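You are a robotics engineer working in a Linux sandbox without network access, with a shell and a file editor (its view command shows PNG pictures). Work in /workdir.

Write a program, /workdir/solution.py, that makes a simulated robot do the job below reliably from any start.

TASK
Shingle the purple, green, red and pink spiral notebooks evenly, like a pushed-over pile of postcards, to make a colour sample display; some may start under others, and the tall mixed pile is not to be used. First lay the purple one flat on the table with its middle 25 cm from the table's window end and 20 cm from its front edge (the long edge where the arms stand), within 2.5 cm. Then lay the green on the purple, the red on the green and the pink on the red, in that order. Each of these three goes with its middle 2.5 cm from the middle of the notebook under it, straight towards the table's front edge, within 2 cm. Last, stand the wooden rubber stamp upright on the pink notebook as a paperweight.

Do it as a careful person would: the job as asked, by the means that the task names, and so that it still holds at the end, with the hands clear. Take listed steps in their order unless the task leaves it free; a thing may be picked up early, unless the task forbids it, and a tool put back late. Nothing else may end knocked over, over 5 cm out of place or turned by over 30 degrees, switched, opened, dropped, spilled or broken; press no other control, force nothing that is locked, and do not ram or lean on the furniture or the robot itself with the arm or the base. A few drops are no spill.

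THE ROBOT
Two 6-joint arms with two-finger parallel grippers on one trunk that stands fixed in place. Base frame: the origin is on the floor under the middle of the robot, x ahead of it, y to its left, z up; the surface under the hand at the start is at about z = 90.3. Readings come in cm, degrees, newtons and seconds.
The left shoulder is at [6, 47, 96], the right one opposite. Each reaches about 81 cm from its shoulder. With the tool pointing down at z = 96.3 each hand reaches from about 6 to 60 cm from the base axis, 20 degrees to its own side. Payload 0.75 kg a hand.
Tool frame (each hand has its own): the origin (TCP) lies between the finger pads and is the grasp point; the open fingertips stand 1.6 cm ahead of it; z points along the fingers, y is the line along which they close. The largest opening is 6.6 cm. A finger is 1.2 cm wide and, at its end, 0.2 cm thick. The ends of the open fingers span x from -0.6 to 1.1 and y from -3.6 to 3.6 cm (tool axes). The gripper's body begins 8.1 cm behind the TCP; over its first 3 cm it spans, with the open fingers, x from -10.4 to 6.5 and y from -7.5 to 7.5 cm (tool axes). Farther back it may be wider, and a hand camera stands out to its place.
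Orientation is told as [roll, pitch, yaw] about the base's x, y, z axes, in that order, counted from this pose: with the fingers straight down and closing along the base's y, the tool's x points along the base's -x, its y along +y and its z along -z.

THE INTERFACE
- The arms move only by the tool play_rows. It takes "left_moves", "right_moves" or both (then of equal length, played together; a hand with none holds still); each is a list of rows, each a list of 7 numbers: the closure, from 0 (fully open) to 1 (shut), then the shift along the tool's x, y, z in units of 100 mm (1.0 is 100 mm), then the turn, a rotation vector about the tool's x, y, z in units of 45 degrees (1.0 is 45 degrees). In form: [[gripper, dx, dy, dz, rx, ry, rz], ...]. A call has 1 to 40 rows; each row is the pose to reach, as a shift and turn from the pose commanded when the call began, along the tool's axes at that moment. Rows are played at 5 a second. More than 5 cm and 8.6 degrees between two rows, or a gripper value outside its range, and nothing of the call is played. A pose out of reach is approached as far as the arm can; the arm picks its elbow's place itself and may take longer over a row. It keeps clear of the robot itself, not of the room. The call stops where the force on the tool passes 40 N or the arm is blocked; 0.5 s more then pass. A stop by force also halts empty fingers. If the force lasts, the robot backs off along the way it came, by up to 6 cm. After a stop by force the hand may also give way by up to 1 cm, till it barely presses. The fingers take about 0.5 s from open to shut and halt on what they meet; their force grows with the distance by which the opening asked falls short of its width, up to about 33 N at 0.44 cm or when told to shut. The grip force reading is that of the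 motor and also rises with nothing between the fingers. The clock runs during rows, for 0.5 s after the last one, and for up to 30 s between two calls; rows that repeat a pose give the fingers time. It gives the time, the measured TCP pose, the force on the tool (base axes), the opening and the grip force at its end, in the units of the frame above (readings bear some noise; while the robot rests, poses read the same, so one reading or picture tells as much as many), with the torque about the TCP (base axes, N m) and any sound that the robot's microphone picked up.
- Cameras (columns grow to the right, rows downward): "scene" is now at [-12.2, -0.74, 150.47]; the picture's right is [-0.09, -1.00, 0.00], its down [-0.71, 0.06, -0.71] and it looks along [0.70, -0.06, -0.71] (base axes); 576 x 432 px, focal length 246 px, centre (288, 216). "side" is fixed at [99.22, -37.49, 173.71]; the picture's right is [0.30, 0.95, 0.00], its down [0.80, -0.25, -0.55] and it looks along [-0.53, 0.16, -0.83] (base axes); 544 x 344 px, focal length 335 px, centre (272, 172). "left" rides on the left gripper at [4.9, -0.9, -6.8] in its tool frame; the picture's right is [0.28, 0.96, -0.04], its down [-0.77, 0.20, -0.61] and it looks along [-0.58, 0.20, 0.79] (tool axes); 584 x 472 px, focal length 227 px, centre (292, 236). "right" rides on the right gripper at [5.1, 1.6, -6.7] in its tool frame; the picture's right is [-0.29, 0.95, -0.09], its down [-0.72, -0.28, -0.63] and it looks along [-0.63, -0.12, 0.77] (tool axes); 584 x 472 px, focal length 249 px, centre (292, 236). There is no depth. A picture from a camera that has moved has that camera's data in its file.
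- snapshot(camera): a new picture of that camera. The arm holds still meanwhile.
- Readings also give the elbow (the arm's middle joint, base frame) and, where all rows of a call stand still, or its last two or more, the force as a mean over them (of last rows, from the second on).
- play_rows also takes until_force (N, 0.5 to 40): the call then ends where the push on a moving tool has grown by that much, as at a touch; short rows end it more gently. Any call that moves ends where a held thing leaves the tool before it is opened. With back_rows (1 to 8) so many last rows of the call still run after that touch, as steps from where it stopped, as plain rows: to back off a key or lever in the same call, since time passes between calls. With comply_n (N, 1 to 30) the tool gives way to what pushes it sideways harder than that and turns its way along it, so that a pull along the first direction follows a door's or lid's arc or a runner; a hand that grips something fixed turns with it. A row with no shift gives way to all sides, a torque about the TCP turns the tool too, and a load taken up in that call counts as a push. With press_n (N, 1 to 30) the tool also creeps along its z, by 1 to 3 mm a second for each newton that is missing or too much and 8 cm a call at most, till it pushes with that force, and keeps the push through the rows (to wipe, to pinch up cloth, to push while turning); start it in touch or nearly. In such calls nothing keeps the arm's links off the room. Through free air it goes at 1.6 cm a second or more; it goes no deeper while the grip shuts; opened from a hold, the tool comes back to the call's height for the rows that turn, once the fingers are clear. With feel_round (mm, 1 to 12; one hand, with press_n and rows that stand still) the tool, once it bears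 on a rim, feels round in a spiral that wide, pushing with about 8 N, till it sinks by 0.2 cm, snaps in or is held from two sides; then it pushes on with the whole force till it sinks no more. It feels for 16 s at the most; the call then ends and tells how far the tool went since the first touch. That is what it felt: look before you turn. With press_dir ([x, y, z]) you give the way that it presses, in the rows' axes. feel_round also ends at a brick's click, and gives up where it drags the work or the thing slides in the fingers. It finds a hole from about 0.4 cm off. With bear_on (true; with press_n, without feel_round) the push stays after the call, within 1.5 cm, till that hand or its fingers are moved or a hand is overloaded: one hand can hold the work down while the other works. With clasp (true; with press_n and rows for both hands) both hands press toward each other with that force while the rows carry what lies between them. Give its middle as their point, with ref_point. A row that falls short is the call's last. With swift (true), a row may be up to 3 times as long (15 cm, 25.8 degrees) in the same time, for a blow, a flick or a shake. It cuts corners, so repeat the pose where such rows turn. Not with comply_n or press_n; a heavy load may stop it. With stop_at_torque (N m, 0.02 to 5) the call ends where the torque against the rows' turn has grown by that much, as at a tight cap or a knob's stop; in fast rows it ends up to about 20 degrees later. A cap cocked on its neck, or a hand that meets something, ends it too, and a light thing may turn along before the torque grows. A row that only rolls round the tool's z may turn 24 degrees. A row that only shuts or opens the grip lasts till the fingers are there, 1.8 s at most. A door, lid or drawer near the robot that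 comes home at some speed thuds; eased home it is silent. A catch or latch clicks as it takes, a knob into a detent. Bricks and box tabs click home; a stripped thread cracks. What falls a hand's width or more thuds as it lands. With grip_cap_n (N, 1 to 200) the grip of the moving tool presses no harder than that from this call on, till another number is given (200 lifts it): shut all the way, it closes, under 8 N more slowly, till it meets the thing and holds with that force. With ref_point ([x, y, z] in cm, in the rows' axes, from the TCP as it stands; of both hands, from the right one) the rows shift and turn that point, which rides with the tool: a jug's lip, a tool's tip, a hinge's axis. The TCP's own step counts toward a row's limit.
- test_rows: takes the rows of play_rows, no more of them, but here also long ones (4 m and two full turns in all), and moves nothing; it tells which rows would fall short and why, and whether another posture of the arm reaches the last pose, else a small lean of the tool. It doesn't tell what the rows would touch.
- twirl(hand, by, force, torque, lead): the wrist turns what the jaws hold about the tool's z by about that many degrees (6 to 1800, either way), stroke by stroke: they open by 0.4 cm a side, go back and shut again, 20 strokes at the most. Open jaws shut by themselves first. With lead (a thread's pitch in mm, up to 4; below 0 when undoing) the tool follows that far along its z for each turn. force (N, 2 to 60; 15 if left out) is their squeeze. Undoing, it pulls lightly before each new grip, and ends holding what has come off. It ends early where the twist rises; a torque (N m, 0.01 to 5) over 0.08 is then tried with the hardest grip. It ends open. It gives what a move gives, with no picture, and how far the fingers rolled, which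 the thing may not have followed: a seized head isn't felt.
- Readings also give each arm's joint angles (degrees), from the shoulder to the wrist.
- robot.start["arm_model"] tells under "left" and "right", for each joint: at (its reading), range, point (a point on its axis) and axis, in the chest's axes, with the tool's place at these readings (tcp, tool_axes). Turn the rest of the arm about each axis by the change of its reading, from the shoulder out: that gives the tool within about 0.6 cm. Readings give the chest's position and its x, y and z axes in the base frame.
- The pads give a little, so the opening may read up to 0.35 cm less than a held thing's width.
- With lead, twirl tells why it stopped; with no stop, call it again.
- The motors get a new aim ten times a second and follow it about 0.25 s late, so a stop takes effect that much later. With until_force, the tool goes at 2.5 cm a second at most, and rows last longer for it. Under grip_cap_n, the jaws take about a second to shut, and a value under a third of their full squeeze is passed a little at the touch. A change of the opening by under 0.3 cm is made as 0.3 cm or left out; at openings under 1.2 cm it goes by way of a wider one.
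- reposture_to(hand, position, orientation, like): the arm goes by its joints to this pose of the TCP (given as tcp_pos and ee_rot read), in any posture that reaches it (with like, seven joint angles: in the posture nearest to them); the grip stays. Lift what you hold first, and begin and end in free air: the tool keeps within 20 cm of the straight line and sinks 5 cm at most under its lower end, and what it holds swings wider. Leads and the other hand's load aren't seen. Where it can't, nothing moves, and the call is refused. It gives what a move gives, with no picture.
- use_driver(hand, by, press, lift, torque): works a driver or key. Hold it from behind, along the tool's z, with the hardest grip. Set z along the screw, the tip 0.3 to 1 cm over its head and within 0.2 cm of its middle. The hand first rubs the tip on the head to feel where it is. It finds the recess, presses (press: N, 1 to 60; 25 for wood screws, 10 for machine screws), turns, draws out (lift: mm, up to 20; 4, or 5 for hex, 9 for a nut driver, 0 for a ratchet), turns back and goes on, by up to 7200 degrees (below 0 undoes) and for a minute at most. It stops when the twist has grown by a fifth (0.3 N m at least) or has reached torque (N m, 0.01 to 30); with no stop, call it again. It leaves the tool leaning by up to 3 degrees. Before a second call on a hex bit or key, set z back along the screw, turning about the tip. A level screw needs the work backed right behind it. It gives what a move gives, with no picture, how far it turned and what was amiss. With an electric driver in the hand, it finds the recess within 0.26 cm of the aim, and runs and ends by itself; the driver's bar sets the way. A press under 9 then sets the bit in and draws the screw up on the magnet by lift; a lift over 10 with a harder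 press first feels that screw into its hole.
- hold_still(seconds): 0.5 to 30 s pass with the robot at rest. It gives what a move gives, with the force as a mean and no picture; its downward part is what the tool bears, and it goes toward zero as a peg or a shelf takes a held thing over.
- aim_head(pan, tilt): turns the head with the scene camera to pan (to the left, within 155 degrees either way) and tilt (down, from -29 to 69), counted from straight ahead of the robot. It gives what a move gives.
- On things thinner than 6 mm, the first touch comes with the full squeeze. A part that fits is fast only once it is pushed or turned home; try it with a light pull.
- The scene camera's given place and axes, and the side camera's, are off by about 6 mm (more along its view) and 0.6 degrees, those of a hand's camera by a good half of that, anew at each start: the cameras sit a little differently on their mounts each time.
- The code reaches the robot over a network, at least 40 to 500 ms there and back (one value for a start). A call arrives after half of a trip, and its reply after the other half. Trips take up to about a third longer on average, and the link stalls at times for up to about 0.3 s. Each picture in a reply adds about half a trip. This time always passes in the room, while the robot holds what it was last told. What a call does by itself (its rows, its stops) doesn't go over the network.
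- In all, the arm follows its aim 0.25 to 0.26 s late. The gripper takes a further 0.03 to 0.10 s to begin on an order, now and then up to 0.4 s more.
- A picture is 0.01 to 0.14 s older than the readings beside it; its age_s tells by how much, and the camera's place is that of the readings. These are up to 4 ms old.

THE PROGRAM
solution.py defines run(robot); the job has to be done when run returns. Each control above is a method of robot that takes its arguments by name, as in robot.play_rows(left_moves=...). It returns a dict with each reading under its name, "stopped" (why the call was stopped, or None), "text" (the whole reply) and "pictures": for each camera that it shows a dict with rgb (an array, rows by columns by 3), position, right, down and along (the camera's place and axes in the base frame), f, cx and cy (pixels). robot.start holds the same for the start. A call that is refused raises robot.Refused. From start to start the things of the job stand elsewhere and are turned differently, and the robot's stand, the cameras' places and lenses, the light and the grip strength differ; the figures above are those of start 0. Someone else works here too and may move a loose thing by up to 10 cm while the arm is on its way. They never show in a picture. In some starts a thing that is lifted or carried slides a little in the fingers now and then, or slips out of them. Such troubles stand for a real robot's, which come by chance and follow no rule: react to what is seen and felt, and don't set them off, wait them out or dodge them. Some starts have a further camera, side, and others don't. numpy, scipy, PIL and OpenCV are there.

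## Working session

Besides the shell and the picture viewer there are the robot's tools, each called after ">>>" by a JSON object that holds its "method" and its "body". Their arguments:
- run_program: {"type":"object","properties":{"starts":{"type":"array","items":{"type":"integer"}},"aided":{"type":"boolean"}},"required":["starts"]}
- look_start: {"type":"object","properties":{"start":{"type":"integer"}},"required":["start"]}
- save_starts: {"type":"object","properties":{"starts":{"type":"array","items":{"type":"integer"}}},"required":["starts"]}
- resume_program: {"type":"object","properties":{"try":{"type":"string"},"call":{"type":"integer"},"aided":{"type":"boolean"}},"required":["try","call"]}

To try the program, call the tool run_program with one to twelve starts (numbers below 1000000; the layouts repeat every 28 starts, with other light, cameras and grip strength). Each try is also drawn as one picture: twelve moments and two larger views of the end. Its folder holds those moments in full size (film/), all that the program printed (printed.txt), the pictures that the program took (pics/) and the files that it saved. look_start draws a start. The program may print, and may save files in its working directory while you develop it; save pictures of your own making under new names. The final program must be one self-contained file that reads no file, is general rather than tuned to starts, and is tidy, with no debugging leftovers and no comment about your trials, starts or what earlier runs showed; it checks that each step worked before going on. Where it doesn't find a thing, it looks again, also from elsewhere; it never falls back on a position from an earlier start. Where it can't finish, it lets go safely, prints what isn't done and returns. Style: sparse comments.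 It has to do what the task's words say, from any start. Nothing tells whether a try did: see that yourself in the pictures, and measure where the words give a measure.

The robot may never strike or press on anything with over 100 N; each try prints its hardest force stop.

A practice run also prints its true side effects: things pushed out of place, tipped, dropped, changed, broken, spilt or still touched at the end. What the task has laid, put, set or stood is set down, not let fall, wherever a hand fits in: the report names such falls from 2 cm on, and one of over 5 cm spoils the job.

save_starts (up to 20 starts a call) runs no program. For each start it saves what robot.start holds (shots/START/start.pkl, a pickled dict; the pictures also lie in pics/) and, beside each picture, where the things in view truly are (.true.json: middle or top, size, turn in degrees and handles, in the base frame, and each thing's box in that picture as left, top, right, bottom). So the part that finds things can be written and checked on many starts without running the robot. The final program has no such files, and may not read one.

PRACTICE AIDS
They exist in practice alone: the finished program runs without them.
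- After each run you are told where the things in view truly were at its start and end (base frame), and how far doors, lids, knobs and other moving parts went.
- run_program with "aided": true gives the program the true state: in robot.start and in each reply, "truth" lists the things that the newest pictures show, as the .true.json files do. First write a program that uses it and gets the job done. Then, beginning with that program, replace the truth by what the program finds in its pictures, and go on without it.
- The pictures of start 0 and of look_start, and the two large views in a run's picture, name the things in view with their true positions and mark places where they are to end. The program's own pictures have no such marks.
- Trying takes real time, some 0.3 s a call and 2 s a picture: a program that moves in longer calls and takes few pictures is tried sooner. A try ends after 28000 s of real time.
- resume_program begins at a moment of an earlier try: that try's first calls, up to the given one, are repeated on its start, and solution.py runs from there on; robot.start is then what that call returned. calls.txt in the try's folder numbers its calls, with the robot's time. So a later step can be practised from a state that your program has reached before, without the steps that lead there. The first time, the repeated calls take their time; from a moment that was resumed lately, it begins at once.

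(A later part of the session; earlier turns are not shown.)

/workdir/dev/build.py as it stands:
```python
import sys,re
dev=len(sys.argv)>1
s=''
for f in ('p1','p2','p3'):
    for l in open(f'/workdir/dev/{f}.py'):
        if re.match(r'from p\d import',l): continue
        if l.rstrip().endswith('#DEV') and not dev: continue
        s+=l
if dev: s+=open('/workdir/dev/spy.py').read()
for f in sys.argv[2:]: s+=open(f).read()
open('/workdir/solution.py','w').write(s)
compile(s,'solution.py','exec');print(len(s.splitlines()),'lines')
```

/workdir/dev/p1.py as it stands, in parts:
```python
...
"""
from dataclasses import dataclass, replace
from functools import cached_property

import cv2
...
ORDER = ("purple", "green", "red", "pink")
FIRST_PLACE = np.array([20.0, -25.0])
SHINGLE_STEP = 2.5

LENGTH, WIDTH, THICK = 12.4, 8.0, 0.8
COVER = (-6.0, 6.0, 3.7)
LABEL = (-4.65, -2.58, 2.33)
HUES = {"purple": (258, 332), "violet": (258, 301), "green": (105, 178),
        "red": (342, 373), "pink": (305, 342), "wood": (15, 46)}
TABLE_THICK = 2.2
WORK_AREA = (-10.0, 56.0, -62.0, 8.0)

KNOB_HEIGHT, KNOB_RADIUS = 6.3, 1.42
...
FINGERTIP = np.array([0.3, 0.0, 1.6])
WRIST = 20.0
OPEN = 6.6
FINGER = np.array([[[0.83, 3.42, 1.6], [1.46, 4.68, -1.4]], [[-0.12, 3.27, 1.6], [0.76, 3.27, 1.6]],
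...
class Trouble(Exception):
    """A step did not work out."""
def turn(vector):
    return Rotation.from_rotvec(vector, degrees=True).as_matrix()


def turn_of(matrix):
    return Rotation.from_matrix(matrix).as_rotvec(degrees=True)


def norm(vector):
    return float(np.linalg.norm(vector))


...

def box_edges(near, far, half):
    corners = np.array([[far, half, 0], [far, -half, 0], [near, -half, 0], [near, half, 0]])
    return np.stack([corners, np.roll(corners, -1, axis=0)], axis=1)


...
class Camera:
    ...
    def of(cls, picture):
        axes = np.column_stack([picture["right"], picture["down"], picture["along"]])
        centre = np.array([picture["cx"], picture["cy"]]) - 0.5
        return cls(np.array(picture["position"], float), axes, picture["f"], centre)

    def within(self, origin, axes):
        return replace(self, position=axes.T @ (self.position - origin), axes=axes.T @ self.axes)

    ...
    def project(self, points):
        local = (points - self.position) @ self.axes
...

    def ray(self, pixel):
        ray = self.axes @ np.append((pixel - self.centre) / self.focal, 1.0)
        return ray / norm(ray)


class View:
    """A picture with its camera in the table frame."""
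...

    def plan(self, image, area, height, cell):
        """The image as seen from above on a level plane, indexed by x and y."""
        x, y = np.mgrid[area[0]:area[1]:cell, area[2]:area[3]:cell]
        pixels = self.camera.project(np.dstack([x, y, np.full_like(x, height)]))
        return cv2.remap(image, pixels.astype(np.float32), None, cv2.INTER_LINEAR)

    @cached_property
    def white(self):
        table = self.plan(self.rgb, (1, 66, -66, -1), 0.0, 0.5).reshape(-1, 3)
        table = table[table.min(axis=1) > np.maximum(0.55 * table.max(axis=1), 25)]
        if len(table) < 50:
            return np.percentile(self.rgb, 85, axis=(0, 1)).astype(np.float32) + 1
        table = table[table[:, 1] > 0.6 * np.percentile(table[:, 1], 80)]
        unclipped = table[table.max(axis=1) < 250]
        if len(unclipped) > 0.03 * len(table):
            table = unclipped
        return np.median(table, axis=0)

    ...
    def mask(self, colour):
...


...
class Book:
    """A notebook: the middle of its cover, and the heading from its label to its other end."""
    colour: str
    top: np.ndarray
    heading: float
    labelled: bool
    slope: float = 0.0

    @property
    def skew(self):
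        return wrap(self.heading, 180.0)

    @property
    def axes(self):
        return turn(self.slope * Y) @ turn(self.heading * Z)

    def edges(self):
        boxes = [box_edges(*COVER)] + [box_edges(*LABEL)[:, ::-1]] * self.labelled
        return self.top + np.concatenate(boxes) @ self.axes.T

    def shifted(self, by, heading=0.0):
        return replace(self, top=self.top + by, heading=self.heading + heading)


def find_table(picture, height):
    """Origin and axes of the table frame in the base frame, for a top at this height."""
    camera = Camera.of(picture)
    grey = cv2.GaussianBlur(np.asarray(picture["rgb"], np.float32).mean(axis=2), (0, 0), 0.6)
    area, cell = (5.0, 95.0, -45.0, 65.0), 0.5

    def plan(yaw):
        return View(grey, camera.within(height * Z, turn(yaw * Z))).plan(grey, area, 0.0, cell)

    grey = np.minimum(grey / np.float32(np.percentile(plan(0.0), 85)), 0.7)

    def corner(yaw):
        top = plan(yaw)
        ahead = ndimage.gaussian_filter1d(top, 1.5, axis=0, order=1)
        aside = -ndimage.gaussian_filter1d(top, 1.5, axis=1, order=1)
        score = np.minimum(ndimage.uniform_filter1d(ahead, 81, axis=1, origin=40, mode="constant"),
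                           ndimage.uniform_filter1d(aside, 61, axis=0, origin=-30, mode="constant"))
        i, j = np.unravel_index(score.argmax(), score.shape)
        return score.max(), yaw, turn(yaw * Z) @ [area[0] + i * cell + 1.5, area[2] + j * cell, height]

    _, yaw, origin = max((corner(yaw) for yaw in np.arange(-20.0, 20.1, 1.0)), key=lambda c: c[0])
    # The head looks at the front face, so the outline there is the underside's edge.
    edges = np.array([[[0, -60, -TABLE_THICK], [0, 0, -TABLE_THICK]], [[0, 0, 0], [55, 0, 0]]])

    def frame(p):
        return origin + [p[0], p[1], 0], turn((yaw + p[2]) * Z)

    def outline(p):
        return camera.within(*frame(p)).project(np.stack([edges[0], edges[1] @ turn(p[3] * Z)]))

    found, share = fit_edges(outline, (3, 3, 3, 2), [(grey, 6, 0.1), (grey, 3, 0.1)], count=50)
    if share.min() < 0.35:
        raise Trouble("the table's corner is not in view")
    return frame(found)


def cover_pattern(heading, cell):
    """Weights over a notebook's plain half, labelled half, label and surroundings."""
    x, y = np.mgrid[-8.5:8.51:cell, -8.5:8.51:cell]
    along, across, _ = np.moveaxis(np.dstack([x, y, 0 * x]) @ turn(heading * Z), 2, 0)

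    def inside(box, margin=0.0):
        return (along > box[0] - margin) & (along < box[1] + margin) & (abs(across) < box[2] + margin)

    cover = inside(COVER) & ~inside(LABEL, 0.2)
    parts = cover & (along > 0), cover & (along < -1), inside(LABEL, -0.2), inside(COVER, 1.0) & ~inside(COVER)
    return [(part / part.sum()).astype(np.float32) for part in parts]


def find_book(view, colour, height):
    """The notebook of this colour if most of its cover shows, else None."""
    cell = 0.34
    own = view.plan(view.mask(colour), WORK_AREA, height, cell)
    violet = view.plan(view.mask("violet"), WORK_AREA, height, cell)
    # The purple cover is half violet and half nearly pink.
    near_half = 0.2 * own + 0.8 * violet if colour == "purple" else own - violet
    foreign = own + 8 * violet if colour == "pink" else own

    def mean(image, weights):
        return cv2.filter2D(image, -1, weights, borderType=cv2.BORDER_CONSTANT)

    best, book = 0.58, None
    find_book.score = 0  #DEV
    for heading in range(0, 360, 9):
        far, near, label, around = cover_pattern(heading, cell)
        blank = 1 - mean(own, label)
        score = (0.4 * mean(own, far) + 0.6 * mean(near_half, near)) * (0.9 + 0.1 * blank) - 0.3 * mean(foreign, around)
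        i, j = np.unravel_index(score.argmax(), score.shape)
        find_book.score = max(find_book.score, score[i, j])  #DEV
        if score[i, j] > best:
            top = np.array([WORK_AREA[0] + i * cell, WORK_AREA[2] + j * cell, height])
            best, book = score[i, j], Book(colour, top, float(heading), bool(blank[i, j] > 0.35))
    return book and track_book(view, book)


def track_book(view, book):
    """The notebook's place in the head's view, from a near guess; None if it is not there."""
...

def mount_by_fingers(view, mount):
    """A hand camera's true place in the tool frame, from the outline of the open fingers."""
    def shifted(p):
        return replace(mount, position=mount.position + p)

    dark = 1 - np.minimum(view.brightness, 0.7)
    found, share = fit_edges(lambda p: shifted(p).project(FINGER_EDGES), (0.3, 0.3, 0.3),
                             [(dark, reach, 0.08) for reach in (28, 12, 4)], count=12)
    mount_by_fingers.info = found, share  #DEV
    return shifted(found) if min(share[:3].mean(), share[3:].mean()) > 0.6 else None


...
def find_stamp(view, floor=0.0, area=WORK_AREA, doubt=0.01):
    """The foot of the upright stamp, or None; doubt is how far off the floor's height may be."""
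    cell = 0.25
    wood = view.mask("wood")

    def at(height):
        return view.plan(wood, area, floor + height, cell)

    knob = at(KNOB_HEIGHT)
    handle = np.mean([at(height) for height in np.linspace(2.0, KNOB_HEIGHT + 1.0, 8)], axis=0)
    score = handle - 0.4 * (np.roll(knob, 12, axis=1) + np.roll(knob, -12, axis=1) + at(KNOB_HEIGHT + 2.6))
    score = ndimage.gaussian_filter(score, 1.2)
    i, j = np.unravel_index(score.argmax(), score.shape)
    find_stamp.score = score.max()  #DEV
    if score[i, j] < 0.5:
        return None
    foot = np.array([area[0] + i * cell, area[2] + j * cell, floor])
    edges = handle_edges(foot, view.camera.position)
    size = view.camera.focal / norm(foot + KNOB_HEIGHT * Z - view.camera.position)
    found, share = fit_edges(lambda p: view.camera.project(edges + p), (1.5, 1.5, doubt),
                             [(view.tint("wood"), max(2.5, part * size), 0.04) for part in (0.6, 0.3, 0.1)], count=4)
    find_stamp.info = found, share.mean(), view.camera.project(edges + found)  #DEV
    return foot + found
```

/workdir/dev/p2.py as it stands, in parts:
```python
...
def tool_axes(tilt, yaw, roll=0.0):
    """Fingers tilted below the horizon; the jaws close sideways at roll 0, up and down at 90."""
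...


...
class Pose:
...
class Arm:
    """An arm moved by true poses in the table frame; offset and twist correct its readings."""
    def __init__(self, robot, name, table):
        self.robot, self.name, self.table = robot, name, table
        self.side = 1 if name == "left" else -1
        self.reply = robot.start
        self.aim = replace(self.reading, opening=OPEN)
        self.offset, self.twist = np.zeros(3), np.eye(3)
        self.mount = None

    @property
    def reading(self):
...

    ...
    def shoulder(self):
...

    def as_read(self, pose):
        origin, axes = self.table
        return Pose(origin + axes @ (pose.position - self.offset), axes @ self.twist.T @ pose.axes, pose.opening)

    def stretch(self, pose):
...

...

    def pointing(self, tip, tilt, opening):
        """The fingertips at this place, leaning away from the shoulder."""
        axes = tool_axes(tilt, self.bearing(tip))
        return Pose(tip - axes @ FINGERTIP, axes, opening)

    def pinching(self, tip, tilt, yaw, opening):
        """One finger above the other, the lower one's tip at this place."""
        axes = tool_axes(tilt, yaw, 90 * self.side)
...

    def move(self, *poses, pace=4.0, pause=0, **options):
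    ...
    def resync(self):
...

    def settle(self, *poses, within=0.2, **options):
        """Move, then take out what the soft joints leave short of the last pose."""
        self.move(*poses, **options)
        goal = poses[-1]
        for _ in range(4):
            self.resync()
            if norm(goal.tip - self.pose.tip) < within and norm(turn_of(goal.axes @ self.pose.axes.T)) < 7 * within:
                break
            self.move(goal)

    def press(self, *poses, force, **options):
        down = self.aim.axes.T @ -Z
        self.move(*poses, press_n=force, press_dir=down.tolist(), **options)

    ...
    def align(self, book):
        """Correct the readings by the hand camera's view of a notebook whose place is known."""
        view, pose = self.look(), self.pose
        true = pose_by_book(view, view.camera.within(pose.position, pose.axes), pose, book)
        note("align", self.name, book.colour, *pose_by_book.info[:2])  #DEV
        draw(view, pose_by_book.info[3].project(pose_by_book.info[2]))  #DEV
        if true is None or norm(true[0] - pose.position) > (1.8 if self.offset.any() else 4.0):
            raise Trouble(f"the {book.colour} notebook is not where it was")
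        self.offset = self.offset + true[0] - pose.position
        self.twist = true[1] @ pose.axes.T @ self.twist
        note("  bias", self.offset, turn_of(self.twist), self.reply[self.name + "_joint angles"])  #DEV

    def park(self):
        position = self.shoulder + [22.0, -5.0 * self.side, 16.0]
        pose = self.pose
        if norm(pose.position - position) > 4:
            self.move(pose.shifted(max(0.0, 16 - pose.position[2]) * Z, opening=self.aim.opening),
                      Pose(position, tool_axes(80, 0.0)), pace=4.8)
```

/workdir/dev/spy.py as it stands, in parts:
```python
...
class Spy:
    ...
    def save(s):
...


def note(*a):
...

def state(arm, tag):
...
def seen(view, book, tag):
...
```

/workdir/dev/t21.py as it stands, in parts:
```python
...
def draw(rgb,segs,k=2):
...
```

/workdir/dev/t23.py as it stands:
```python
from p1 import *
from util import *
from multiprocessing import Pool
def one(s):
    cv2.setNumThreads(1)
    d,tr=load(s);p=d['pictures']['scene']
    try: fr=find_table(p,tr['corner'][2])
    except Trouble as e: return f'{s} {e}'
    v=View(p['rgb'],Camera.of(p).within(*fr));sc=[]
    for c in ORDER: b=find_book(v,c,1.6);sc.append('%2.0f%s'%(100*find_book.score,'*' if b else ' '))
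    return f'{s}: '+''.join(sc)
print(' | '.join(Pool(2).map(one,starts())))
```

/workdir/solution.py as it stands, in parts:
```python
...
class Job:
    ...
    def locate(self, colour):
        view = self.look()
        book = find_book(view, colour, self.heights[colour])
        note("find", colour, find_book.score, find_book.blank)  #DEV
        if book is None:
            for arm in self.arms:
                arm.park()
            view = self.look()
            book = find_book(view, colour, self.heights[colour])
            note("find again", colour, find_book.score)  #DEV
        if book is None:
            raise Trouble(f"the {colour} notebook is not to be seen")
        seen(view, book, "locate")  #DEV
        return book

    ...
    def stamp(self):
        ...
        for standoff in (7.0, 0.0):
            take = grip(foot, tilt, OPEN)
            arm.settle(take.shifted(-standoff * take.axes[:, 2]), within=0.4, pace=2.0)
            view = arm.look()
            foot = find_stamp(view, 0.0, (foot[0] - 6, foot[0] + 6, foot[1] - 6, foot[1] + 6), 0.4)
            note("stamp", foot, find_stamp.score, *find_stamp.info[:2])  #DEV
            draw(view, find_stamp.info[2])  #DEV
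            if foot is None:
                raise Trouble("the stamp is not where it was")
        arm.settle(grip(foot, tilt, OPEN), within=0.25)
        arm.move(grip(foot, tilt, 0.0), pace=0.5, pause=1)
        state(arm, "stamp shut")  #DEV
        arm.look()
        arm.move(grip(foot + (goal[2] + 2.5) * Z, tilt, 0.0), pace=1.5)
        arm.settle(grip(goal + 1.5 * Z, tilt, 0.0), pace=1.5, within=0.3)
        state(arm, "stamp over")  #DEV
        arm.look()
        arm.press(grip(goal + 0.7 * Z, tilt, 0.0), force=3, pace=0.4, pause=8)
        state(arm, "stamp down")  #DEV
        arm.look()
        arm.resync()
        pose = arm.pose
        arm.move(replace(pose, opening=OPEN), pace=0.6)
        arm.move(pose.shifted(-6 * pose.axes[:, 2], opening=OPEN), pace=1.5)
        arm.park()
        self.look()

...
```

```bash
cd /workdir/dev && cp p3.py p3_old.py && cp p2.py p2_old.py && python3 - <<'E'
s=open('p1.py').read()
s=s.replace('''FIRST_PLACE = np.array([20.0, -25.0])
SHINGLE_STEP = 2.5

LENGTH, WIDTH, THICK = 12.4, 8.0, 0.8
''','''LENGTH, WIDTH, THICK = 12.4, 8.0, 0.8
FIRST_PLACE = np.array([20.0, -25.0, THICK])
SHINGLE_STEP = np.array([-2.5, 0.0, THICK])
BRINK = 2.6

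''')
s=s.replace('''TABLE_THICK = 2.2
''','''ROUGH_HEIGHT, TABLE_THICK = 90.0, 2.2
''')
s=s.replace('''    def ray(self, pixel):
        ray = self.axes @ np.append((pixel - self.centre) / self.focal, 1.0)
        return ray / norm(ray)
''','''    def behind(self, point, height):
        """The point at this height on the same line of sight."""
        ray = point - self.position
        return point + ray * (height - point[2]) / ray[2]
''')
s=s.replace('''def box_edges(''','''def square(middle, half):
    return middle[0] - half, middle[0] + half, middle[1] - half, middle[1] + half


def grid(area, height, cell):
    x, y = np.mgrid[area[0]:area[1]:cell, area[2]:area[3]:cell]
    return np.dstack([x, y, np.full_like(x, height)])


def peak(points, score):
    return points.reshape(-1, 3)[score.argmax()]


def box_edges(''')
s=s.replace('''    def plan(self, image, area, height, cell):
        """The image as seen from above on a level plane, indexed by x and y."""
        x, y = np.mgrid[area[0]:area[1]:cell, area[2]:area[3]:cell]
        pixels = self.camera.project(np.dstack([x, y, np.full_like(x, height)]))
        return cv2.remap(image, pixels.astype(np.float32), None, cv2.INTER_LINEAR)

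''','')
s=s.replace('''    def behind(self''','''    def sample(self, image, points):
        return cv2.remap(image, self.project(points).astype(np.float32), None, cv2.INTER_LINEAR)

    def behind(self''')
s=s.replace("self.plan(self.rgb, (1, 66, -66, -1), 0.0, 0.5)","self.camera.sample(self.rgb, grid((1, 66, -66, -1), 0.0, 0.5))")
s=s.replace('''    area, cell = (5.0, 95.0, -45.0, 65.0), 0.5

    def plan(yaw):
        return View(grey, camera.within(height * Z, turn(yaw * Z))).plan(grey, area, 0.0, cell)

    grey = np.minimum(grey / np.float32(np.percentile(plan(0.0), 85)), 0.7)

    def corner(yaw):
        top = plan(yaw)
''','''    points = grid((5.0, 95.0, -45.0, 65.0), height, 0.5)
    grey = np.minimum(grey / np.float32(np.percentile(camera.sample(grey, points), 85) + 1e-3), 0.7)

    def corner(yaw):
        top = camera.sample(grey, points @ turn(yaw * Z).T)
''')
s=s.replace('''        i, j = np.unravel_index(score.argmax(), score.shape)
        return score.max(), yaw, turn(yaw * Z) @ [area[0] + i * cell + 1.5, area[2] + j * cell, height]
''','''        return score.max(), yaw, turn(yaw * Z) @ (peak(points, score) + 1.5 * X)
''')
s=s.replace('''    """Origin and axes of the table frame in the base frame, for a top at this height."""''','''    """Origin and axes of the table frame in the base frame for a top at this height, or None."""''')
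s=s.replace('''    if share.min() < 0.35:
        raise Trouble("the table's corner is not in view")
    return frame(found)
''','''    return frame(found) if share.min() > 0.35 else None
''')
s=s.replace('''    x, y = np.mgrid[-8.5:8.51:cell, -8.5:8.51:cell]
    along, across, _ = np.moveaxis(np.dstack([x, y, 0 * x]) @ turn(heading * Z), 2, 0)
''','''    along, across, _ = np.moveaxis(grid((-8.5, 8.51, -8.5, 8.51), 0.0, cell) @ turn(heading * Z), 2, 0)
''')
s=s.replace('''    own = view.plan(view.mask(colour), WORK_AREA, height, cell)
    violet = view.plan(view.mask("violet"), WORK_AREA, height, cell)
''','''    points = grid(WORK_AREA, height, cell)
    own, violet = (view.camera.sample(view.mask(name), points) for name in (colour, "violet"))
''')
s=s.replace('''        i, j = np.unravel_index(score.argmax(), score.shape)
        find_book.score = max(find_book.score, score[i, j])  #DEV
        if score[i, j] > best:
            top = np.array([WORK_AREA[0] + i * cell, WORK_AREA[2] + j * cell, height])
            best, book = score[i, j], Book(colour, top, float(heading), bool(blank[i, j] > 0.35))
''','''        find_book.score = max(find_book.score, score.max())  #DEV
        if score.max() > best:
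            labelled = bool(blank.flat[score.argmax()] > 0.35)
            best, book = score.max(), Book(colour, peak(points, score), float(heading), labelled)
''')
s=s.replace('''    cell = 0.25
    wood = view.mask("wood")

    def at(height):
        return view.plan(wood, area, floor + height, cell)
''','''    points, wood = grid(area, floor, 0.25), view.mask("wood")

    def at(height):
        return view.camera.sample(wood, points + height * Z)
''')
s=s.replace('''    i, j = np.unravel_index(score.argmax(), score.shape)
    find_stamp.score = score.max()  #DEV
    if score[i, j] < 0.5:
        return None
    foot = np.array([area[0] + i * cell, area[2] + j * cell, floor])
''','''    find_stamp.score = score.max()  #DEV
    if score.max() < 0.5:
        return None
    foot = peak(points, score)
''')
s=s.replace('''        return replace(self, top=self.top + by, heading=self.heading + heading)
''','''        return replace(self, top=self.top + by, heading=self.heading + heading)

    def squared_at(self, top):
        return self.shifted(top - self.top, -self.skew)

    def gap_to(self, other):
        """The gap between the two notebooks' bounding boxes, seen from above."""
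        reach = (abs(self.axes) + abs(other.axes)) @ [LENGTH / 2, WIDTH / 2, 0]
        return (abs(self.top - other.top) - reach)[:2].max()

    def beyond_rim(self, points):
        local = abs((points - self.top) @ self.axes)
        return np.maximum(local[..., 0] - LENGTH / 2, local[..., 1] - WIDTH / 2)
''')
s=s.replace('''def mount_by_fingers(''','''def bare_patch(view, colour, upper):
    """Middle and width of the widest part that shows of the notebook under this one."""
    cell = 0.2
    points = grid(square(upper.top, 15), upper.top[2], cell)
    beyond = upper.beyond_rim(points)
    bare = (view.camera.sample(view.mask(colour), points) > 0.9) & (beyond > 0)
    depth = ndimage.distance_transform_edt(bare, cell)
    depth[beyond > 1.5 * depth + 1] = 0
    return view.camera.behind(peak(points, ndimage.gaussian_filter(depth, 4)), THICK), 2 * depth.max()


def mount_by_fingers(''')
open('p1.py','w').write(s)

s=open('p2.py').read()
s=s.replace('''        self.offset, self.twist = np.zeros(3), np.eye(3)
        self.mount = None
''','''        self.offset, self.twist, self.aligned = np.zeros(3), np.eye(3), False
        self.mount = None
''')
s=s.replace('''    def as_read(self''','''    @property
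    def rest(self):
        return Pose(self.shoulder + [22.0, -5.0 * self.side, 16.0], tool_axes(80, 0.0))

    @property
    def parked(self):
        return norm(self.pose.position - self.rest.position) < 5

    @property
    def holding(self):
        return self.aim.opening < 0.1 and self.reading.opening > 0.3

    def as_read(self''')
s=s.replace('''    def pointing(self, tip, tilt, opening):
        """The fingertips at this place, leaning away from the shoulder."""
        axes = tool_axes(tilt, self.bearing(tip))
        return Pose(tip - axes @ FINGERTIP, axes, opening)
''','''    def pointing(self, place, tilt, opening=0.0, point=FINGERTIP):
        """This point of the tool at this place, with the fingers leaning away from the shoulder."""
        axes = tool_axes(tilt, self.bearing(place))
        return Pose(place - axes @ point, axes, opening)

    def steepest(self, tilt, *places):
        while tilt > 30 and max(self.stretch(self.pointing(place, tilt)) for place in places) > 57.5:
            tilt -= 5
        return tilt
''')
s=s.replace('''            self.move(goal)

    def press''','''            self.move(goal)
        if norm(goal.tip - self.pose.tip) > within + 1:
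            raise Trouble(f"the {self.name} arm falls short")

    def press''')
s=s.replace("(1.8 if self.offset.any() else 4.0)","(2.4 if self.aligned else 4.0)")
s=s.replace('''        self.twist = true[1] @ pose.axes.T @ self.twist
''','''        self.twist = true[1] @ pose.axes.T @ self.twist
        self.aligned = True
''')
a=s.index('    def park(self)')
s=s[:a]+'''    def hover(self, place, tilt):
        self.move(self.pointing(place, tilt, OPEN, 16 * Z))

    def park(self):
        if not self.parked:
            pose = self.pose
            self.move(pose.shifted(max(0.0, 16 - pose.position[2]) * Z, opening=self.aim.opening), self.rest, pace=4.8)

    def let_go(self):
        self.resync()
        pose = replace(self.pose, opening=OPEN)
        self.move(pose, pace=0.6)
        self.move(pose.shifted(-6 * pose.axes[:, 2]), pace=1.5)

    def withdraw(self):
        """Set down whatever is still held and back away."""
        self.aligned = False
        if self.holding:
            self.press(replace(self.pose, opening=0.0), force=3, pause=20)
            self.let_go()
        elif not self.parked:
            pose = self.pose
            self.move(pose.shifted(-6 * pose.axes[:, 2], opening=self.aim.opening), pace=1.5)
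        self.park()
'''
open('p2.py','w').write(s)
E
cat > p3.py <<'E'
from p2 import *  #DEV


@dataclass
class Pinch:
    """A grip on a notebook's near end, this deep and with the notebook twisted this much in it."""
    arm: Arm
    depth: float
    twist: float = 0.0

    def pose(self, place, height, tilt, opening=0.0):
        """The notebook's near edge at this height above where it lies at this place."""
        edge = place.top * [1, 1, 0] - turn(place.skew * Z) @ X * LENGTH / 2 + height * Z
        tip = edge + self.depth * tool_axes(tilt, place.skew)[:, 2]
        return self.arm.pinching(tip, tilt, place.skew - self.twist, opening)

    def clearing(self, place, height, tilt, opening=0.0):
        """As pose, but with the far edge at this height."""
        return self.pose(place, height + LENGTH * np.sin(np.radians(tilt)), tilt, opening)

    def take(self, book):
        arm, level = self.arm, book.top[2] - THICK
        ahead = turn(book.skew * Z) @ X
        axes = tool_axes(25, book.skew, 90 * arm.side)
        arm.move(Pose(book.top - 11 * ahead + 7.5 * Z - 0.7 * axes[:, 0], axes))
        arm.align(book)
        under = self.pose(book, level - 1.0, 12, 5.0)
        arm.settle(under.shifted(-3 * ahead), within=0.5, pace=2.5)
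        arm.settle(under, pace=1.0)
        state(arm, "under")  #DEV
        # The hand rises as the jaws shut, so that the upper finger never levers the notebook.
        arm.move(self.pose(book, level + 2.6, 12, 1.6), self.pose(book, level + 3.0, 12), pace=0.7, pause=1)
        state(arm, "shut")  #DEV
        if not 0.3 < arm.pose.opening < 1.1:
            arm.move(under, pace=0.7)
            raise Trouble(f"the pinch missed the {book.colour} notebook")

    def measure_twist(self, view, book):
        pose = self.arm.pose
        along = pose.axes[:, 2]
        yaw, slope = np.degrees([np.arctan2(along[1], along[0]), -np.arcsin(along[2])])
        held = book.squared_at(pose.tip + (LENGTH / 2 - self.depth) * along + THICK / 2 * Z)
        found = track_book(view, replace(held, slope=slope))
        seen(view, found or held, "held" if found else "held LOST")  #DEV
        if found and abs(found.skew - yaw) > 3:
            self.twist = found.skew - yaw
            note("TWIST", self.twist)  #DEV

    def let_down(self, place):
        """Rest the far edge first, then lower the near edge on the opening lower finger."""
        arm, level = self.arm, place.top[2] - THICK
        arm.settle(self.clearing(place, level + 1.6, 25), pace=1.5, within=0.5)
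        arm.settle(self.clearing(place, level + 0.6, 25), pace=1.0, within=0.3)
        state(arm, "down")  #DEV
        if not arm.holding:
            raise Trouble(f"the {place.colour} notebook slipped")
        lowered = self.pose(place, max(level - 0.3, 0.8 + 0.7 * self.depth), 45, OPEN)
        arm.move(self.clearing(place, level + 0.3, 25, 1.6), lowered, pace=0.35)
        arm.move(lowered.shifted(-(self.depth + 1.5) * X), pace=0.5)
        arm.move(lowered.shifted(-6 * X + 4 * Z))


@dataclass
class KnobGrip:
    """A grip on the stamp's knob with the fingers tilted this much."""
    arm: Arm
    tilt: float

    def pose(self, foot, opening=0.0):
        return self.arm.pointing(foot + KNOB_HEIGHT * Z, self.tilt, opening, [0.1, 0, -0.5])

    def take(self, foot):
        """Close in on the stamp by the hand's camera and grip it; returns where it stands."""
        arm, floor = self.arm, foot[2]
        for standoff, leeway in (7.0, 4.0), (0.0, 1.8):
            pose = self.pose(foot, OPEN)
            arm.settle(pose.shifted(-standoff * pose.axes[:, 2]), within=0.4, pace=2.0)
            view = arm.look()
            found = find_stamp(view, floor, square(foot, 6), doubt=0.4)
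            note("stamp", found, find_stamp.score, *find_stamp.info[:2])  #DEV
            draw(view, find_stamp.info[2])  #DEV
            if found is None or norm(found - foot) > leeway:
                raise Trouble("the stamp is not where it was")
            foot = found
        arm.settle(self.pose(foot, OPEN), within=0.25)
        arm.move(self.pose(foot), pace=0.5, pause=1)
        state(arm, "stamp shut")  #DEV
        if not arm.holding:
            arm.let_go()
            raise Trouble("the grip missed the stamp")
        return foot

    def lift(self, height):
        pose = self.arm.pose
        self.arm.move(pose.shifted((self.pose(height * Z).position[2] - pose.position[2]) * Z, opening=0.0), pace=1.5)

    def stand(self, foot):
        arm = self.arm
        above = self.pose(foot)
        arm.move(above.shifted((arm.pose.position[2] - above.position[2]) * Z), pace=1.5)
        arm.settle(self.pose(foot + 1.5 * Z), pace=1.5, within=0.3)
        arm.press(self.pose(foot + 0.7 * Z), force=3, pace=0.4, pause=8)
        state(arm, "stamp down")  #DEV
        note("  dz", arm.pose.position - above.position)  #DEV
        if abs(arm.pose.position[2] - above.position[2]) > 1.3:
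            raise Trouble("the stamp found no footing")
        arm.let_go()


class Job:
    def __init__(self, robot):
        self.robot = robot
        self.table = (ROUGH_HEIGHT * Z, np.eye(3))
        self.arms = [Arm(robot, name, self.table) for name in ("left", "right")]
        self.overview = None
        self.levelled = False
        self.beneath = {}
        self.laid = []
        self.nudges = dict.fromkeys(ORDER, 0)
        self.done = False

    def head_picture(self):
        return self.robot.snapshot(camera="scene")["pictures"]["scene"]

    def look(self):
        picture = self.head_picture()
        return View(picture["rgb"], Camera.of(picture).within(*self.table))

    def arm_for(self, *places):
        return min(self.arms, key=lambda arm: max(norm(place - arm.shoulder) for place in places))

    def adopt(self, table):
        self.table = table
        for arm in self.arms:
            arm.table, arm.aligned = table, False
        note("table", table[0], turn_of(table[1]))  #DEV

    def survey(self):
        for pan, tilt in (0, 48), (12, 42), (-12, 54):
            self.robot.aim_head(pan=pan, tilt=tilt)
            picture = self.head_picture()
            table = find_table(picture, ROUGH_HEIGHT)
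            if table:
                self.overview = picture
                return self.adopt(table)
        raise Trouble("the table's corner is not to be seen")

    def level(self, arm):
        """Take the table's height from the first close look at a notebook."""
        self.adopt(find_table(self.overview, ROUGH_HEIGHT - arm.offset[2] - SAG) or self.table)
        self.levelled = True

    def search(self, view, name, find):
        """What find makes out in this view, or else in a view from either hand."""
        found = find(view)
        for arm in self.arms:
            if found is None:
                bearing = arm.bearing(FIRST_PLACE)
                arm.move(Pose(arm.shoulder + turn(bearing * Z) @ [28, 0, 18], tool_axes(85, bearing)))
                found = find(arm.look())
                arm.park()
        if found is None:
            raise Trouble(f"the {name} is not to be seen")
        return found

    def locate(self, view, colour, showing):
        """The notebook, at the height of what it lies on."""
        book = showing.get(colour) or find_book(view, colour, 2 * THICK)
        if book is None:
            return None
        hidden = self.beneath.get(colour)
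        height = 2 * THICK if hidden and hidden not in showing else THICK
        if self.laid:
            on_display = view.camera.behind(book.top, self.laid[-1].top[2] + THICK)
            if self.laid[-1].beyond_rim(on_display) < 0:
                height = on_display[2]
        book = replace(book, top=view.camera.behind(book.top, height))
        book = track_book(view, book) or book
        if colour == ORDER[min(len(self.laid), 3)]: seen(view, book, "locate")  #DEV
        return book

    def take_stock(self, view):
        """The notebooks whose covers show; one of these no longer counts as laid until checked."""
        showing = {colour: book for colour in ORDER if (book := find_book(view, colour, 2 * THICK))}
        self.laid = list(takewhile(lambda book: book.colour not in showing, self.laid))
        if not self.laid and not self.beneath:
            for colour in ORDER:
                uppers = [book for book in showing.values() if book.colour not in self.beneath]
                if uppers and colour not in showing:
                    self.beneath[max(uppers, key=lambda book: bare_patch(view, colour, book)[1]).colour] = colour
            note("beneath", self.beneath)  #DEV
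        return showing

    def advance(self):
        """Look at the table and do the next thing that is needed."""
        for arm in self.arms:
            arm.park()
        if self.overview is None:
            self.survey()
        view = self.look()
        if len(self.laid) == len(ORDER) and self.stamp_stands(view):
            self.done = True
            return
        showing = self.take_stock(view)
        for colour in ORDER[len(self.laid):]:
            book = self.search(view, f"{colour} notebook", lambda view: self.locate(view, colour, showing))
            goal = book.squared_at(self.laid[-1].top + SHINGLE_STEP if self.laid else FIRST_PLACE)
            if abs(goal.top[2] - book.top[2]) > THICK / 2 or (not self.laid and norm(goal.top - book.top) > 6):
                later = ORDER[len(self.laid) + 1:]
                return self.fetch(view, book, goal, [self.locate(view, c, showing) for c in later if c in showing])
            if not self.adjust(book, goal):
                return
            self.laid.append(book)
        self.weigh_down(view)

    def fetch(self, view, book, goal, waiting):
        """Take the notebook one step nearer to its place on the display."""
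        lane = [goal, goal.shifted((BRINK - goal.top[0]) * X)]
        for other in waiting:
            if min(other.gap_to(place) for place in lane) < 1:
                return self.bring_forward(view, other, [b for b in waiting + [book] if b is not other], lane)
        crowded = any(book.gap_to(other) < 0 for other in waiting + self.laid)
        if crowded or book.top[0] > BRINK + 1 or abs(book.skew) > 15:
            return self.bring_forward(view, book, waiting)
        self.carry(book, goal)

    def bring_forward(self, view, book, others, reserved=()):
        """Slide the notebook towards the nearest free stretch of the front edge."""
        others = others + self.laid
        places = [book.squared_at([BRINK, y, book.top[2]]) for y in np.arange(-58.0, -6.0, 0.2)]
        free = [place for place in places if all(place.gap_to(other) > 1 for other in (*others, *reserved))]
        place = min(free or places, key=lambda place: norm(place.top - book.top))
        leaning = any(book.gap_to(other) < -0.7 for other in others)
        spot, way = book.top + (0.0 if leaning else 2.0) * X, place.top - book.top
        if book.colour in self.beneath and book.top[2] > 1.5 * THICK:
            # Go in short strokes while it is not sure that the lower notebook comes along.
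            patch, width = bare_patch(view, self.beneath[book.colour], book)
            note("patch", patch, width)  #DEV
            if width > 3.0:
                spot = patch
            else:
                place = book.squared_at(book.top + way / np.ceil(norm(way) / 3.8 + 1e-6))
        self.slide(book, place, spot, leaning)

    def slide(self, book, place, spot, leaning=False):
        """Press on this spot and draw the notebook to this place; two fingertips also turn it."""
        arm = self.arm_for(book.top, FIRST_PLACE)
        tilt = arm.steepest(65, spot, spot + place.top - book.top)
        swing = np.clip(-book.skew, -35, 35) if abs(book.skew) > 10 else 0.0
        touch = arm.pointing(book.top, tilt, 4.0) if swing else arm.pointing(spot, tilt)
        arm.hover(book.top, tilt)
        if not leaning:
            arm.align(book)
        arm.settle(touch.shifted((3.0 if leaning else 1.0) * Z), within=0.4, pace=2.5)
        arm.press(touch.shifted((2.0 if leaning else 0.5) * Z), force=3, pause=12 if leaning else 8)
        state(arm, "pressed")  #DEV
        view = self.look()
        found = track_book(view, book)
        seen(view, found or book, "track" if found else "track LOST")  #DEV
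        if found is None:
            raise Trouble(f"the {book.colour} notebook is not under the fingers")
        about = turn(swing * Z)
        end = Pose(place.top + about @ (touch.position - found.top), about @ touch.axes, touch.opening)
        arm.press(end.shifted((2.0 if leaning else 0.5) * Z), force=3, pace=1.0)
        state(arm, "dragged")  #DEV
        arm.move(end.shifted(3.5 * Z), pace=1.0)
        arm.resync()
        if not self.levelled and not leaning:
            self.level(arm)

    def carry(self, book, goal):
        arm = self.arm_for(book.top, goal.top)
        pinch = Pinch(arm, 1.25 if book.top[2] > 1.5 * THICK else 1.8)
        pinch.take(book)
        height = max(goal.top[2], book.top[2], 2 * THICK) + 0.7
        raised = pinch.clearing(book.shifted(X), height, 10)
        try:
            arm.move(raised, pinch.clearing(goal.shifted((BRINK + 1 - goal.top[0]) * X), height, 10), pace=1.5)
            state(arm, "carried")  #DEV
            view = self.look()
            self.check_display(view)
            pinch.measure_twist(view, book)
            pinch.let_down(goal)
        except Trouble:
            if arm.holding:
                arm.move(raised, pace=1.5)
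                pinch.let_down(book.shifted(X))
            raise

    def check_display(self, view):
        if not self.laid:
            return
        top = self.laid[-1]
        found = track_book(view, top)
        seen(view, found or top, "display" if found else "display LOST")  #DEV
        if found is None or norm(found.top - top.top) > 1.2:
            found = find_book(view, top.colour, top.top[2])
            if found and norm(found.top - top.top) > 1.2:
                raise Trouble(f"the {top.colour} notebook has moved")

    def adjust(self, book, goal):
        """True if the notebook lies well enough; otherwise it is moved nearer to its place."""
        miss = goal.top - book.top
        note("miss", book.colour, miss, book.skew)  #DEV
        # The pile tips if its steps come out only a little too long.
        too_long, too_far = (0.25, 1.1) if self.nudges[book.colour] < 2 else (0.5, 1.6)
        if norm(miss) < too_far and (miss[0] < too_long or not self.laid):
            return True
        self.nudges[book.colour] += 1
        if not self.laid:
            self.slide(book, goal, book.top)
        else:
            way = X if miss[0] > too_long or abs(miss[0]) > abs(miss[1]) else Y
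            self.nudge(book, way * (miss + 0.1 * X))
        return False

    def nudge(self, book, shift):
        """Push the notebook by an edge, along x or along y."""
        way = shift / norm(shift)
        below = 0.45 if way[0] < 0 else THICK
        touch = book.top - (abs(way) @ [LENGTH / 2, WIDTH / 2, 0] + 0.5) * way - below * Z
        arm = self.arm_for(book.top)
        tilt = arm.steepest(65, touch + 3 * Z - 1.5 * way)
        arm.hover(book.top, tilt)
        arm.align(book)
        start = arm.pointing(touch - 1.5 * way, tilt)
        arm.settle(start.shifted(2 * Z), within=0.4, pace=2.5)
        arm.settle(start, pace=1.0)
        arm.settle(start.shifted(1.5 * way + shift), pace=0.3, within=0.15)
        state(arm, "NUDGED")  #DEV
        note("  aim", touch + shift)  #DEV
        arm.move(start, start.shifted(4 * Z), pace=1.0)

    @property
    def stamp_place(self):
        """On the top notebook, but also above the bottom one so that the pile cannot tip."""
        bottom, top = self.laid[0].top, self.laid[-1].top
        return top + np.clip(bottom[0] - 5.0 - top[0], 1.0, 2.6) * X

    def stamp_stands(self, view):
        top = self.laid[-1]
        foot, found = find_stamp(view, top.top[2], square(top.top, 7)), track_book(view, top)
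        note("stands?", foot, self.stamp_place, find_stamp.score, found and found.top - top.top, track_book.share)  #DEV
        if foot is None or found is None:
            return False
        return norm(foot - self.stamp_place) < 2 and norm(found.top - top.top) < 1.2

    def weigh_down(self, view):
        top, goal = self.laid[-1], self.stamp_place
        foot = find_stamp(view, top.top[2], square(top.top, 7))
        if foot is None or top.beyond_rim(foot) > 0:
            foot = self.search(view, "upright stamp", find_stamp)
        note("stamp", foot, find_stamp.score, *find_stamp.info[:2])  #DEV
        arm = self.arm_for(foot, goal)
        height = goal[2] + 1.8
        grip = KnobGrip(arm, arm.steepest(50, *(place * [1, 1, 0] + (height + KNOB_HEIGHT) * Z for place in (foot, goal))))
        arm.hover(top.top, grip.tilt)
        arm.align(top)
        foot = grip.take(foot)
        try:
            grip.lift(height)
            self.check_display(self.look())
            grip.stand(goal)
        except Trouble:
            if arm.holding:
                grip.lift(height)
                grip.stand(foot)
            raise

    def left_undone(self):
        return [f"laying the {colour} notebook" for colour in ORDER[len(self.laid):]] + ["standing the stamp on top"]


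def run(robot):
    robot = Spy(robot)  #DEV
    job = Job(robot)
    setbacks = 0
    for _ in range(MOST_STEPS):
        try:
            job.advance()
        except (Trouble, robot.Refused) as trouble:
            print(f"Setback: {trouble}")
            note("TROUBLE", str(trouble))  #DEV
            setbacks += 1
            for arm in job.arms:
                with suppress(Trouble, robot.Refused):
                    arm.withdraw()
        if job.done or setbacks > MOST_SETBACKS:
            break
    for arm in job.arms:
        with suppress(Trouble, robot.Refused):
            arm.withdraw()
    print("Done." if job.done else f"Not done: {', '.join(job.left_undone())}.")
    robot.save()  #DEV
E
python3 - <<'E'
s=open('/workdir/dev/p1.py').read()
s=s.replace('''from dataclasses import dataclass, replace
from functools import cached_property
''','''from contextlib import suppress
from dataclasses import dataclass, replace
from functools import cached_property
from itertools import takewhile
''')
s=s.replace('''BRINK = 2.6
''','''BRINK = 2.6
MOST_STEPS, MOST_SETBACKS = 50, 9
''')
s=s.replace('''WRIST = 20.0
''','''WRIST, SAG = 20.0, 0.3
''')
open('/workdir/dev/p1.py','w').write(s)
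E
python3 build.py dev; python3 --version; python3 t23.py | cut -c1-200
```

```text
1052 lines
Python 3.13.15
0: 86* 0 77*47  | 1: 84* 0 79*47  | 2: 86* 0 82*48  | 3: 85* 0 81*47  | 4: 84* 0 80*50  | 5: 91*16 87*38  | 6: 83* 0 81*46  | 7: 70* 0 78*39  | 8: 88* 0 89*44  | 9: 84* 0 80*46  | 10: 86* 0 81*45  | 1
```

```bash
cd /workdir/dev && python3 - <<'E'
s=open('p3.py').read()
s=s.replace("THICK / 2 or (not self.laid and norm(goal.top - book.top) > 6):","THICK / 2 or norm(goal.top - book.top) > 6:")
open('p3.py','w').write(s)
E
python3 build.py dev
```

```text
1052 lines
```

>>> {"method": "run_program", "body": {"starts": [9,18], "aided": true}}

```text
start 9: the program ran to its end; ended at 282 s after 178 calls; force stops 0; side effects: none; picture: runs/010_start9/film.png
truly, at the start (base frame, cm): spiral notebook middle [35.2, -26.1, 90.2], turned -91.0 degrees; packing table window end top [51.4, -13.2, 89.0], turned -91.0 degrees; spiral notebook middle [36.7, -26.1, 89.4], turned -91.0 degrees; spiral notebook middle [35.8, 0.9, 90.2], turned -91.0 degrees; spiral notebook middle [37.3, 1.3, 89.4], turned -91.0 degrees; rubber stamp middle [54.2, -12.8, 92.9], turned -141.0 degrees; notebook cover middle [35.8, 1.1, 90.6], turned to -0.0 degrees (shut 0.0, open 185.0); notebook cover middle [35.2, -25.9, 90.6], turned to -0.0 degrees (shut 0.0, open 185.0); notebook cover middle [36.7, -25.9, 89.8], turned to -0.0 degrees (shut 0.0, open 185.0); notebook cover middle [37.3, 1.1, 89.8], turned to -0.0 degrees (shut 0.0, open 185.0); wire nippers middle [55.5, -45.9, 89.5], turned -78.0 degrees; nipper handle middle [55.0, -50.0, 89.5], turned to -0.0 degrees (shut 0.0, open 16.0); tape reel middle [39.1, -59.4, 96.4], turned to 0.1 degrees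 (shut 0.0, open 360.0); tape dispenser middle [37.1, -59.4, 93.6], turned -92.0 degrees; spiral notebook middle [60.0, -62.6, 93.3], turned -85.0 degrees; notebook cover middle [60.1, -62.8, 93.7], turned to -0.0 degrees (shut 0.0, open 185.0)
truly, at the end (base frame, cm): spiral notebook middle [26.7, -26.9, 89.9], turned -95.0 degrees; packing table window end top [51.4, -13.2, 89.0], turned -91.0 degrees; spiral notebook middle [34.2, -26.3, 89.4], turned -92.0 degrees; spiral notebook middle [35.8, 0.9, 90.2], turned -91.0 degrees; spiral notebook middle [37.3, 1.3, 89.4], turned -91.0 degrees; rubber stamp middle [54.2, -12.8, 92.9], turned -141.0 degrees; tape end middle [33.7, -59.3, 99.6], its own corners [[29.4, -58.0, 97.9], [29.3, -60.4, 97.9], [38.0, -60.6, 101.6], [38.1, -58.2, 101.6]], 100% lying open; notebook cover middle [26.6, -26.7, 90.3], turned to -0.0 degrees (shut 0.0, open 185.0); tape reel middle [39.1, -59.4, 96.4], turned to 0.1 degrees (shut 0.0, open 360.0); tape dispenser middle [37.1, -59.4, 93.6], turned -92.0 degrees; notebook cover middle [34.2, -26.1, 89.8], turned to -0.0 degrees (shut 0.0, open 185.0); wire nippers middle [55.5, -45.9, 89.5], turned -78.0 degrees; nipper handle middle [55.0, -50.0, 89.5], turned to -0.0 degrees (shut 0.0, open 16.0); notebook cover middle [60.1, -62.8, 93.7], turned to -0.0 degrees (shut 0.0, open 185.0); spiral notebook middle [60.0, -62.6, 93.3], turned -85.0 degrees; notebook cover middle [59.9, -63.1, 92.1], turned to -0.0 degrees (shut 0.0, open 185.0)
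truly, parts that move: notebook cover turns from 0 (shut) to 185 (open) degrees: -0 at the start, -0 to -0 on the way, -0 at the end; notebook cover turns from 0 (shut) to 185 (open) degrees: -0 at the start, -0 to -0 on the way, -0 at the end; notebook cover turns from 0 (shut) to 185 (open) degrees: -0 at the start, -0 to -0 on the way, -0 at the end; notebook cover turns from 0 (shut) to 185 (open) degrees: -0 at the start, -0 to -0 on the way, -0 at the end; nipper handle turns from 0 (shut) to 16 (open) degrees: -0 at the start, -0 to -0 on the way, -0 at the end; tape reel turns from 0 (shut) to 360 (open) degrees: 0.1 at the start, 0.1 to 0.1 on the way, 0.1 at the end; notebook cover turns from 0 (shut) to 185 (open) degrees: -0 at the start, -0 to -0 on the way, -0 at the end; notebook cover turns from 0 (shut) to 185 (open) degrees: -0 at the start, -0 to -0 on the way, -0 at the end
Setback: the right arm falls short
Setback: the right arm falls short
Setback: the right arm falls short
Setback: the right arm falls short
Setback: the pinch missed the purple notebook
Setback: the pinch missed the purple notebook
Setback: the right arm falls short
Setback: the right arm falls short
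Setback: the right arm falls short
Setback: the right arm falls short
Not done: laying the purple notebook, laying the green notebook, laying the red notebook, laying the pink notebook, standing the stamp on top.

start 18: the program ran to its end; ended at 357 s after 210 calls; force stops 0; side effects: none; picture: runs/010_start18/film.png
truly, at the start (base frame, cm): spiral notebook middle [32.2, -17.4, 90.3], turned -84.0 degrees; packing table window end top [46.8, -2.7, 89.1], turned -84.0 degrees; spiral notebook middle [33.7, -17.2, 89.5], turned -84.0 degrees; spiral notebook middle [29.6, 9.5, 90.3], turned -84.0 degrees; spiral notebook middle [31.0, 10.0, 89.5], turned -84.0 degrees; rubber stamp middle [48.1, 3.3, 93.0], turned -80.0 degrees; notebook cover middle [32.2, -17.2, 90.7], turned to -0.0 degrees (shut 0.0, open 185.0); notebook cover middle [29.5, 9.7, 90.7], turned to -0.0 degrees (shut 0.0, open 185.0); notebook cover middle [33.7, -17.1, 89.9], turned to -0.0 degrees (shut 0.0, open 185.0); notebook cover middle [31.0, 9.8, 89.9], turned to -0.0 degrees (shut 0.0, open 185.0); ink pad middle [59.6, 8.4, 89.9], turned -81.0 degrees; tape end middle [34.8, -50.5, 99.7], its own corners [[30.3, -49.8, 98.0], [30.5, -52.1, 98.0], [39.2, -51.3, 101.7], [39.0, -49.0, 101.7]], 100% lying open; wire nippers middle [56.7, -36.1, 89.6], turned -53.0 degrees; tape reel middle [40.1, -50.0, 96.5], turned to 0.1 degrees (shut 0.0, open 360.0); marker pen middle [62.9, -10.1, 90.0], turned -26.0 degrees; tape dispenser middle [38.1, -50.2, 93.7], turned -85.0 degrees
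truly, at the end (base frame, cm): spiral notebook middle [39.7, -4.3, 89.5], turned -82.0 degrees; packing table window end top [46.8, -2.7, 89.1], turned -84.0 degrees; spiral notebook middle [38.1, -4.5, 90.3], turned -81.0 degrees; spiral notebook middle [20.7, 9.4, 90.2], turned -83.0 degrees; spiral notebook middle [27.2, 9.9, 89.5], turned -83.0 degrees; rubber stamp middle [48.1, 3.3, 93.0], turned -80.0 degrees; tape end middle [34.8, -50.5, 99.7], its own corners [[30.3, -49.8, 98.0], [30.5, -52.1, 98.0], [39.2, -51.3, 101.7], [39.0, -49.0, 101.7]], 100% lying open; tape reel middle [40.1, -50.0, 96.5], turned to 0.1 degrees (shut 0.0, open 360.0); tape dispenser middle [38.1, -50.2, 93.7], turned -85.0 degrees; wire nippers middle [56.7, -36.1, 89.6], turned -53.0 degrees; nipper handle middle [58.0, -40.0, 89.6], turned to -0.0 degrees (shut 0.0, open 16.0); notebook cover middle [61.3, -50.9, 93.9], turned to -0.0 degrees (shut 0.0, open 185.0); spiral notebook middle [61.3, -50.7, 93.5], turned -78.0 degrees; notebook cover middle [61.2, -51.3, 93.1], turned to -0.0 degrees (shut 0.0, open 185.0); notebook cover middle [60.2, -57.5, 94.7], turned to -0.0 degrees (shut 0.0, open 185.0); spiral notebook middle [61.3, -51.5, 92.7], turned -78.0 degrees
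truly, parts that move: notebook cover turns from 0 (shut) to 185 (open) degrees: -0 at the start, -0 to -0 on the way, -0 at the end; notebook cover turns from 0 (shut) to 185 (open) degrees: -0 at the start, -0 to -0 on the way, -0 at the end; notebook cover turns from 0 (shut) to 185 (open) degrees: -0 at the start, -0 to -0 on the way, -0 at the end; notebook cover turns from 0 (shut) to 185 (open) degrees: -0 at the start, -0 to -0 on the way, -0 at the end; tape reel turns from 0 (shut) to 360 (open) degrees: 0.1 at the start, 0.1 to 0.1 on the way, 0.1 at the end; nipper handle turns from 0 (shut) to 16 (open) degrees: -0 at the start, -0 to -0 on the way, -0 at the end; notebook cover turns from 0 (shut) to 185 (open) degrees: -0 at the start, -0 to -0 on the way, -0 at the end; notebook cover turns from 0 (shut) to 185 (open) degrees: -0 at the start, -0 to -0 on the way, -0 at the end
Setback: the red notebook is not where it was
Setback: the left arm falls short
Setback: the left arm falls short
Setback: the left arm falls short
Setback: the left arm falls short
Setback: the left arm falls short
Setback: the left arm falls short
Setback: the left arm falls short
Setback: the left arm falls short
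Setback: the left arm falls short
Not done: laying the red notebook, laying the pink notebook, standing the stamp on top.
```

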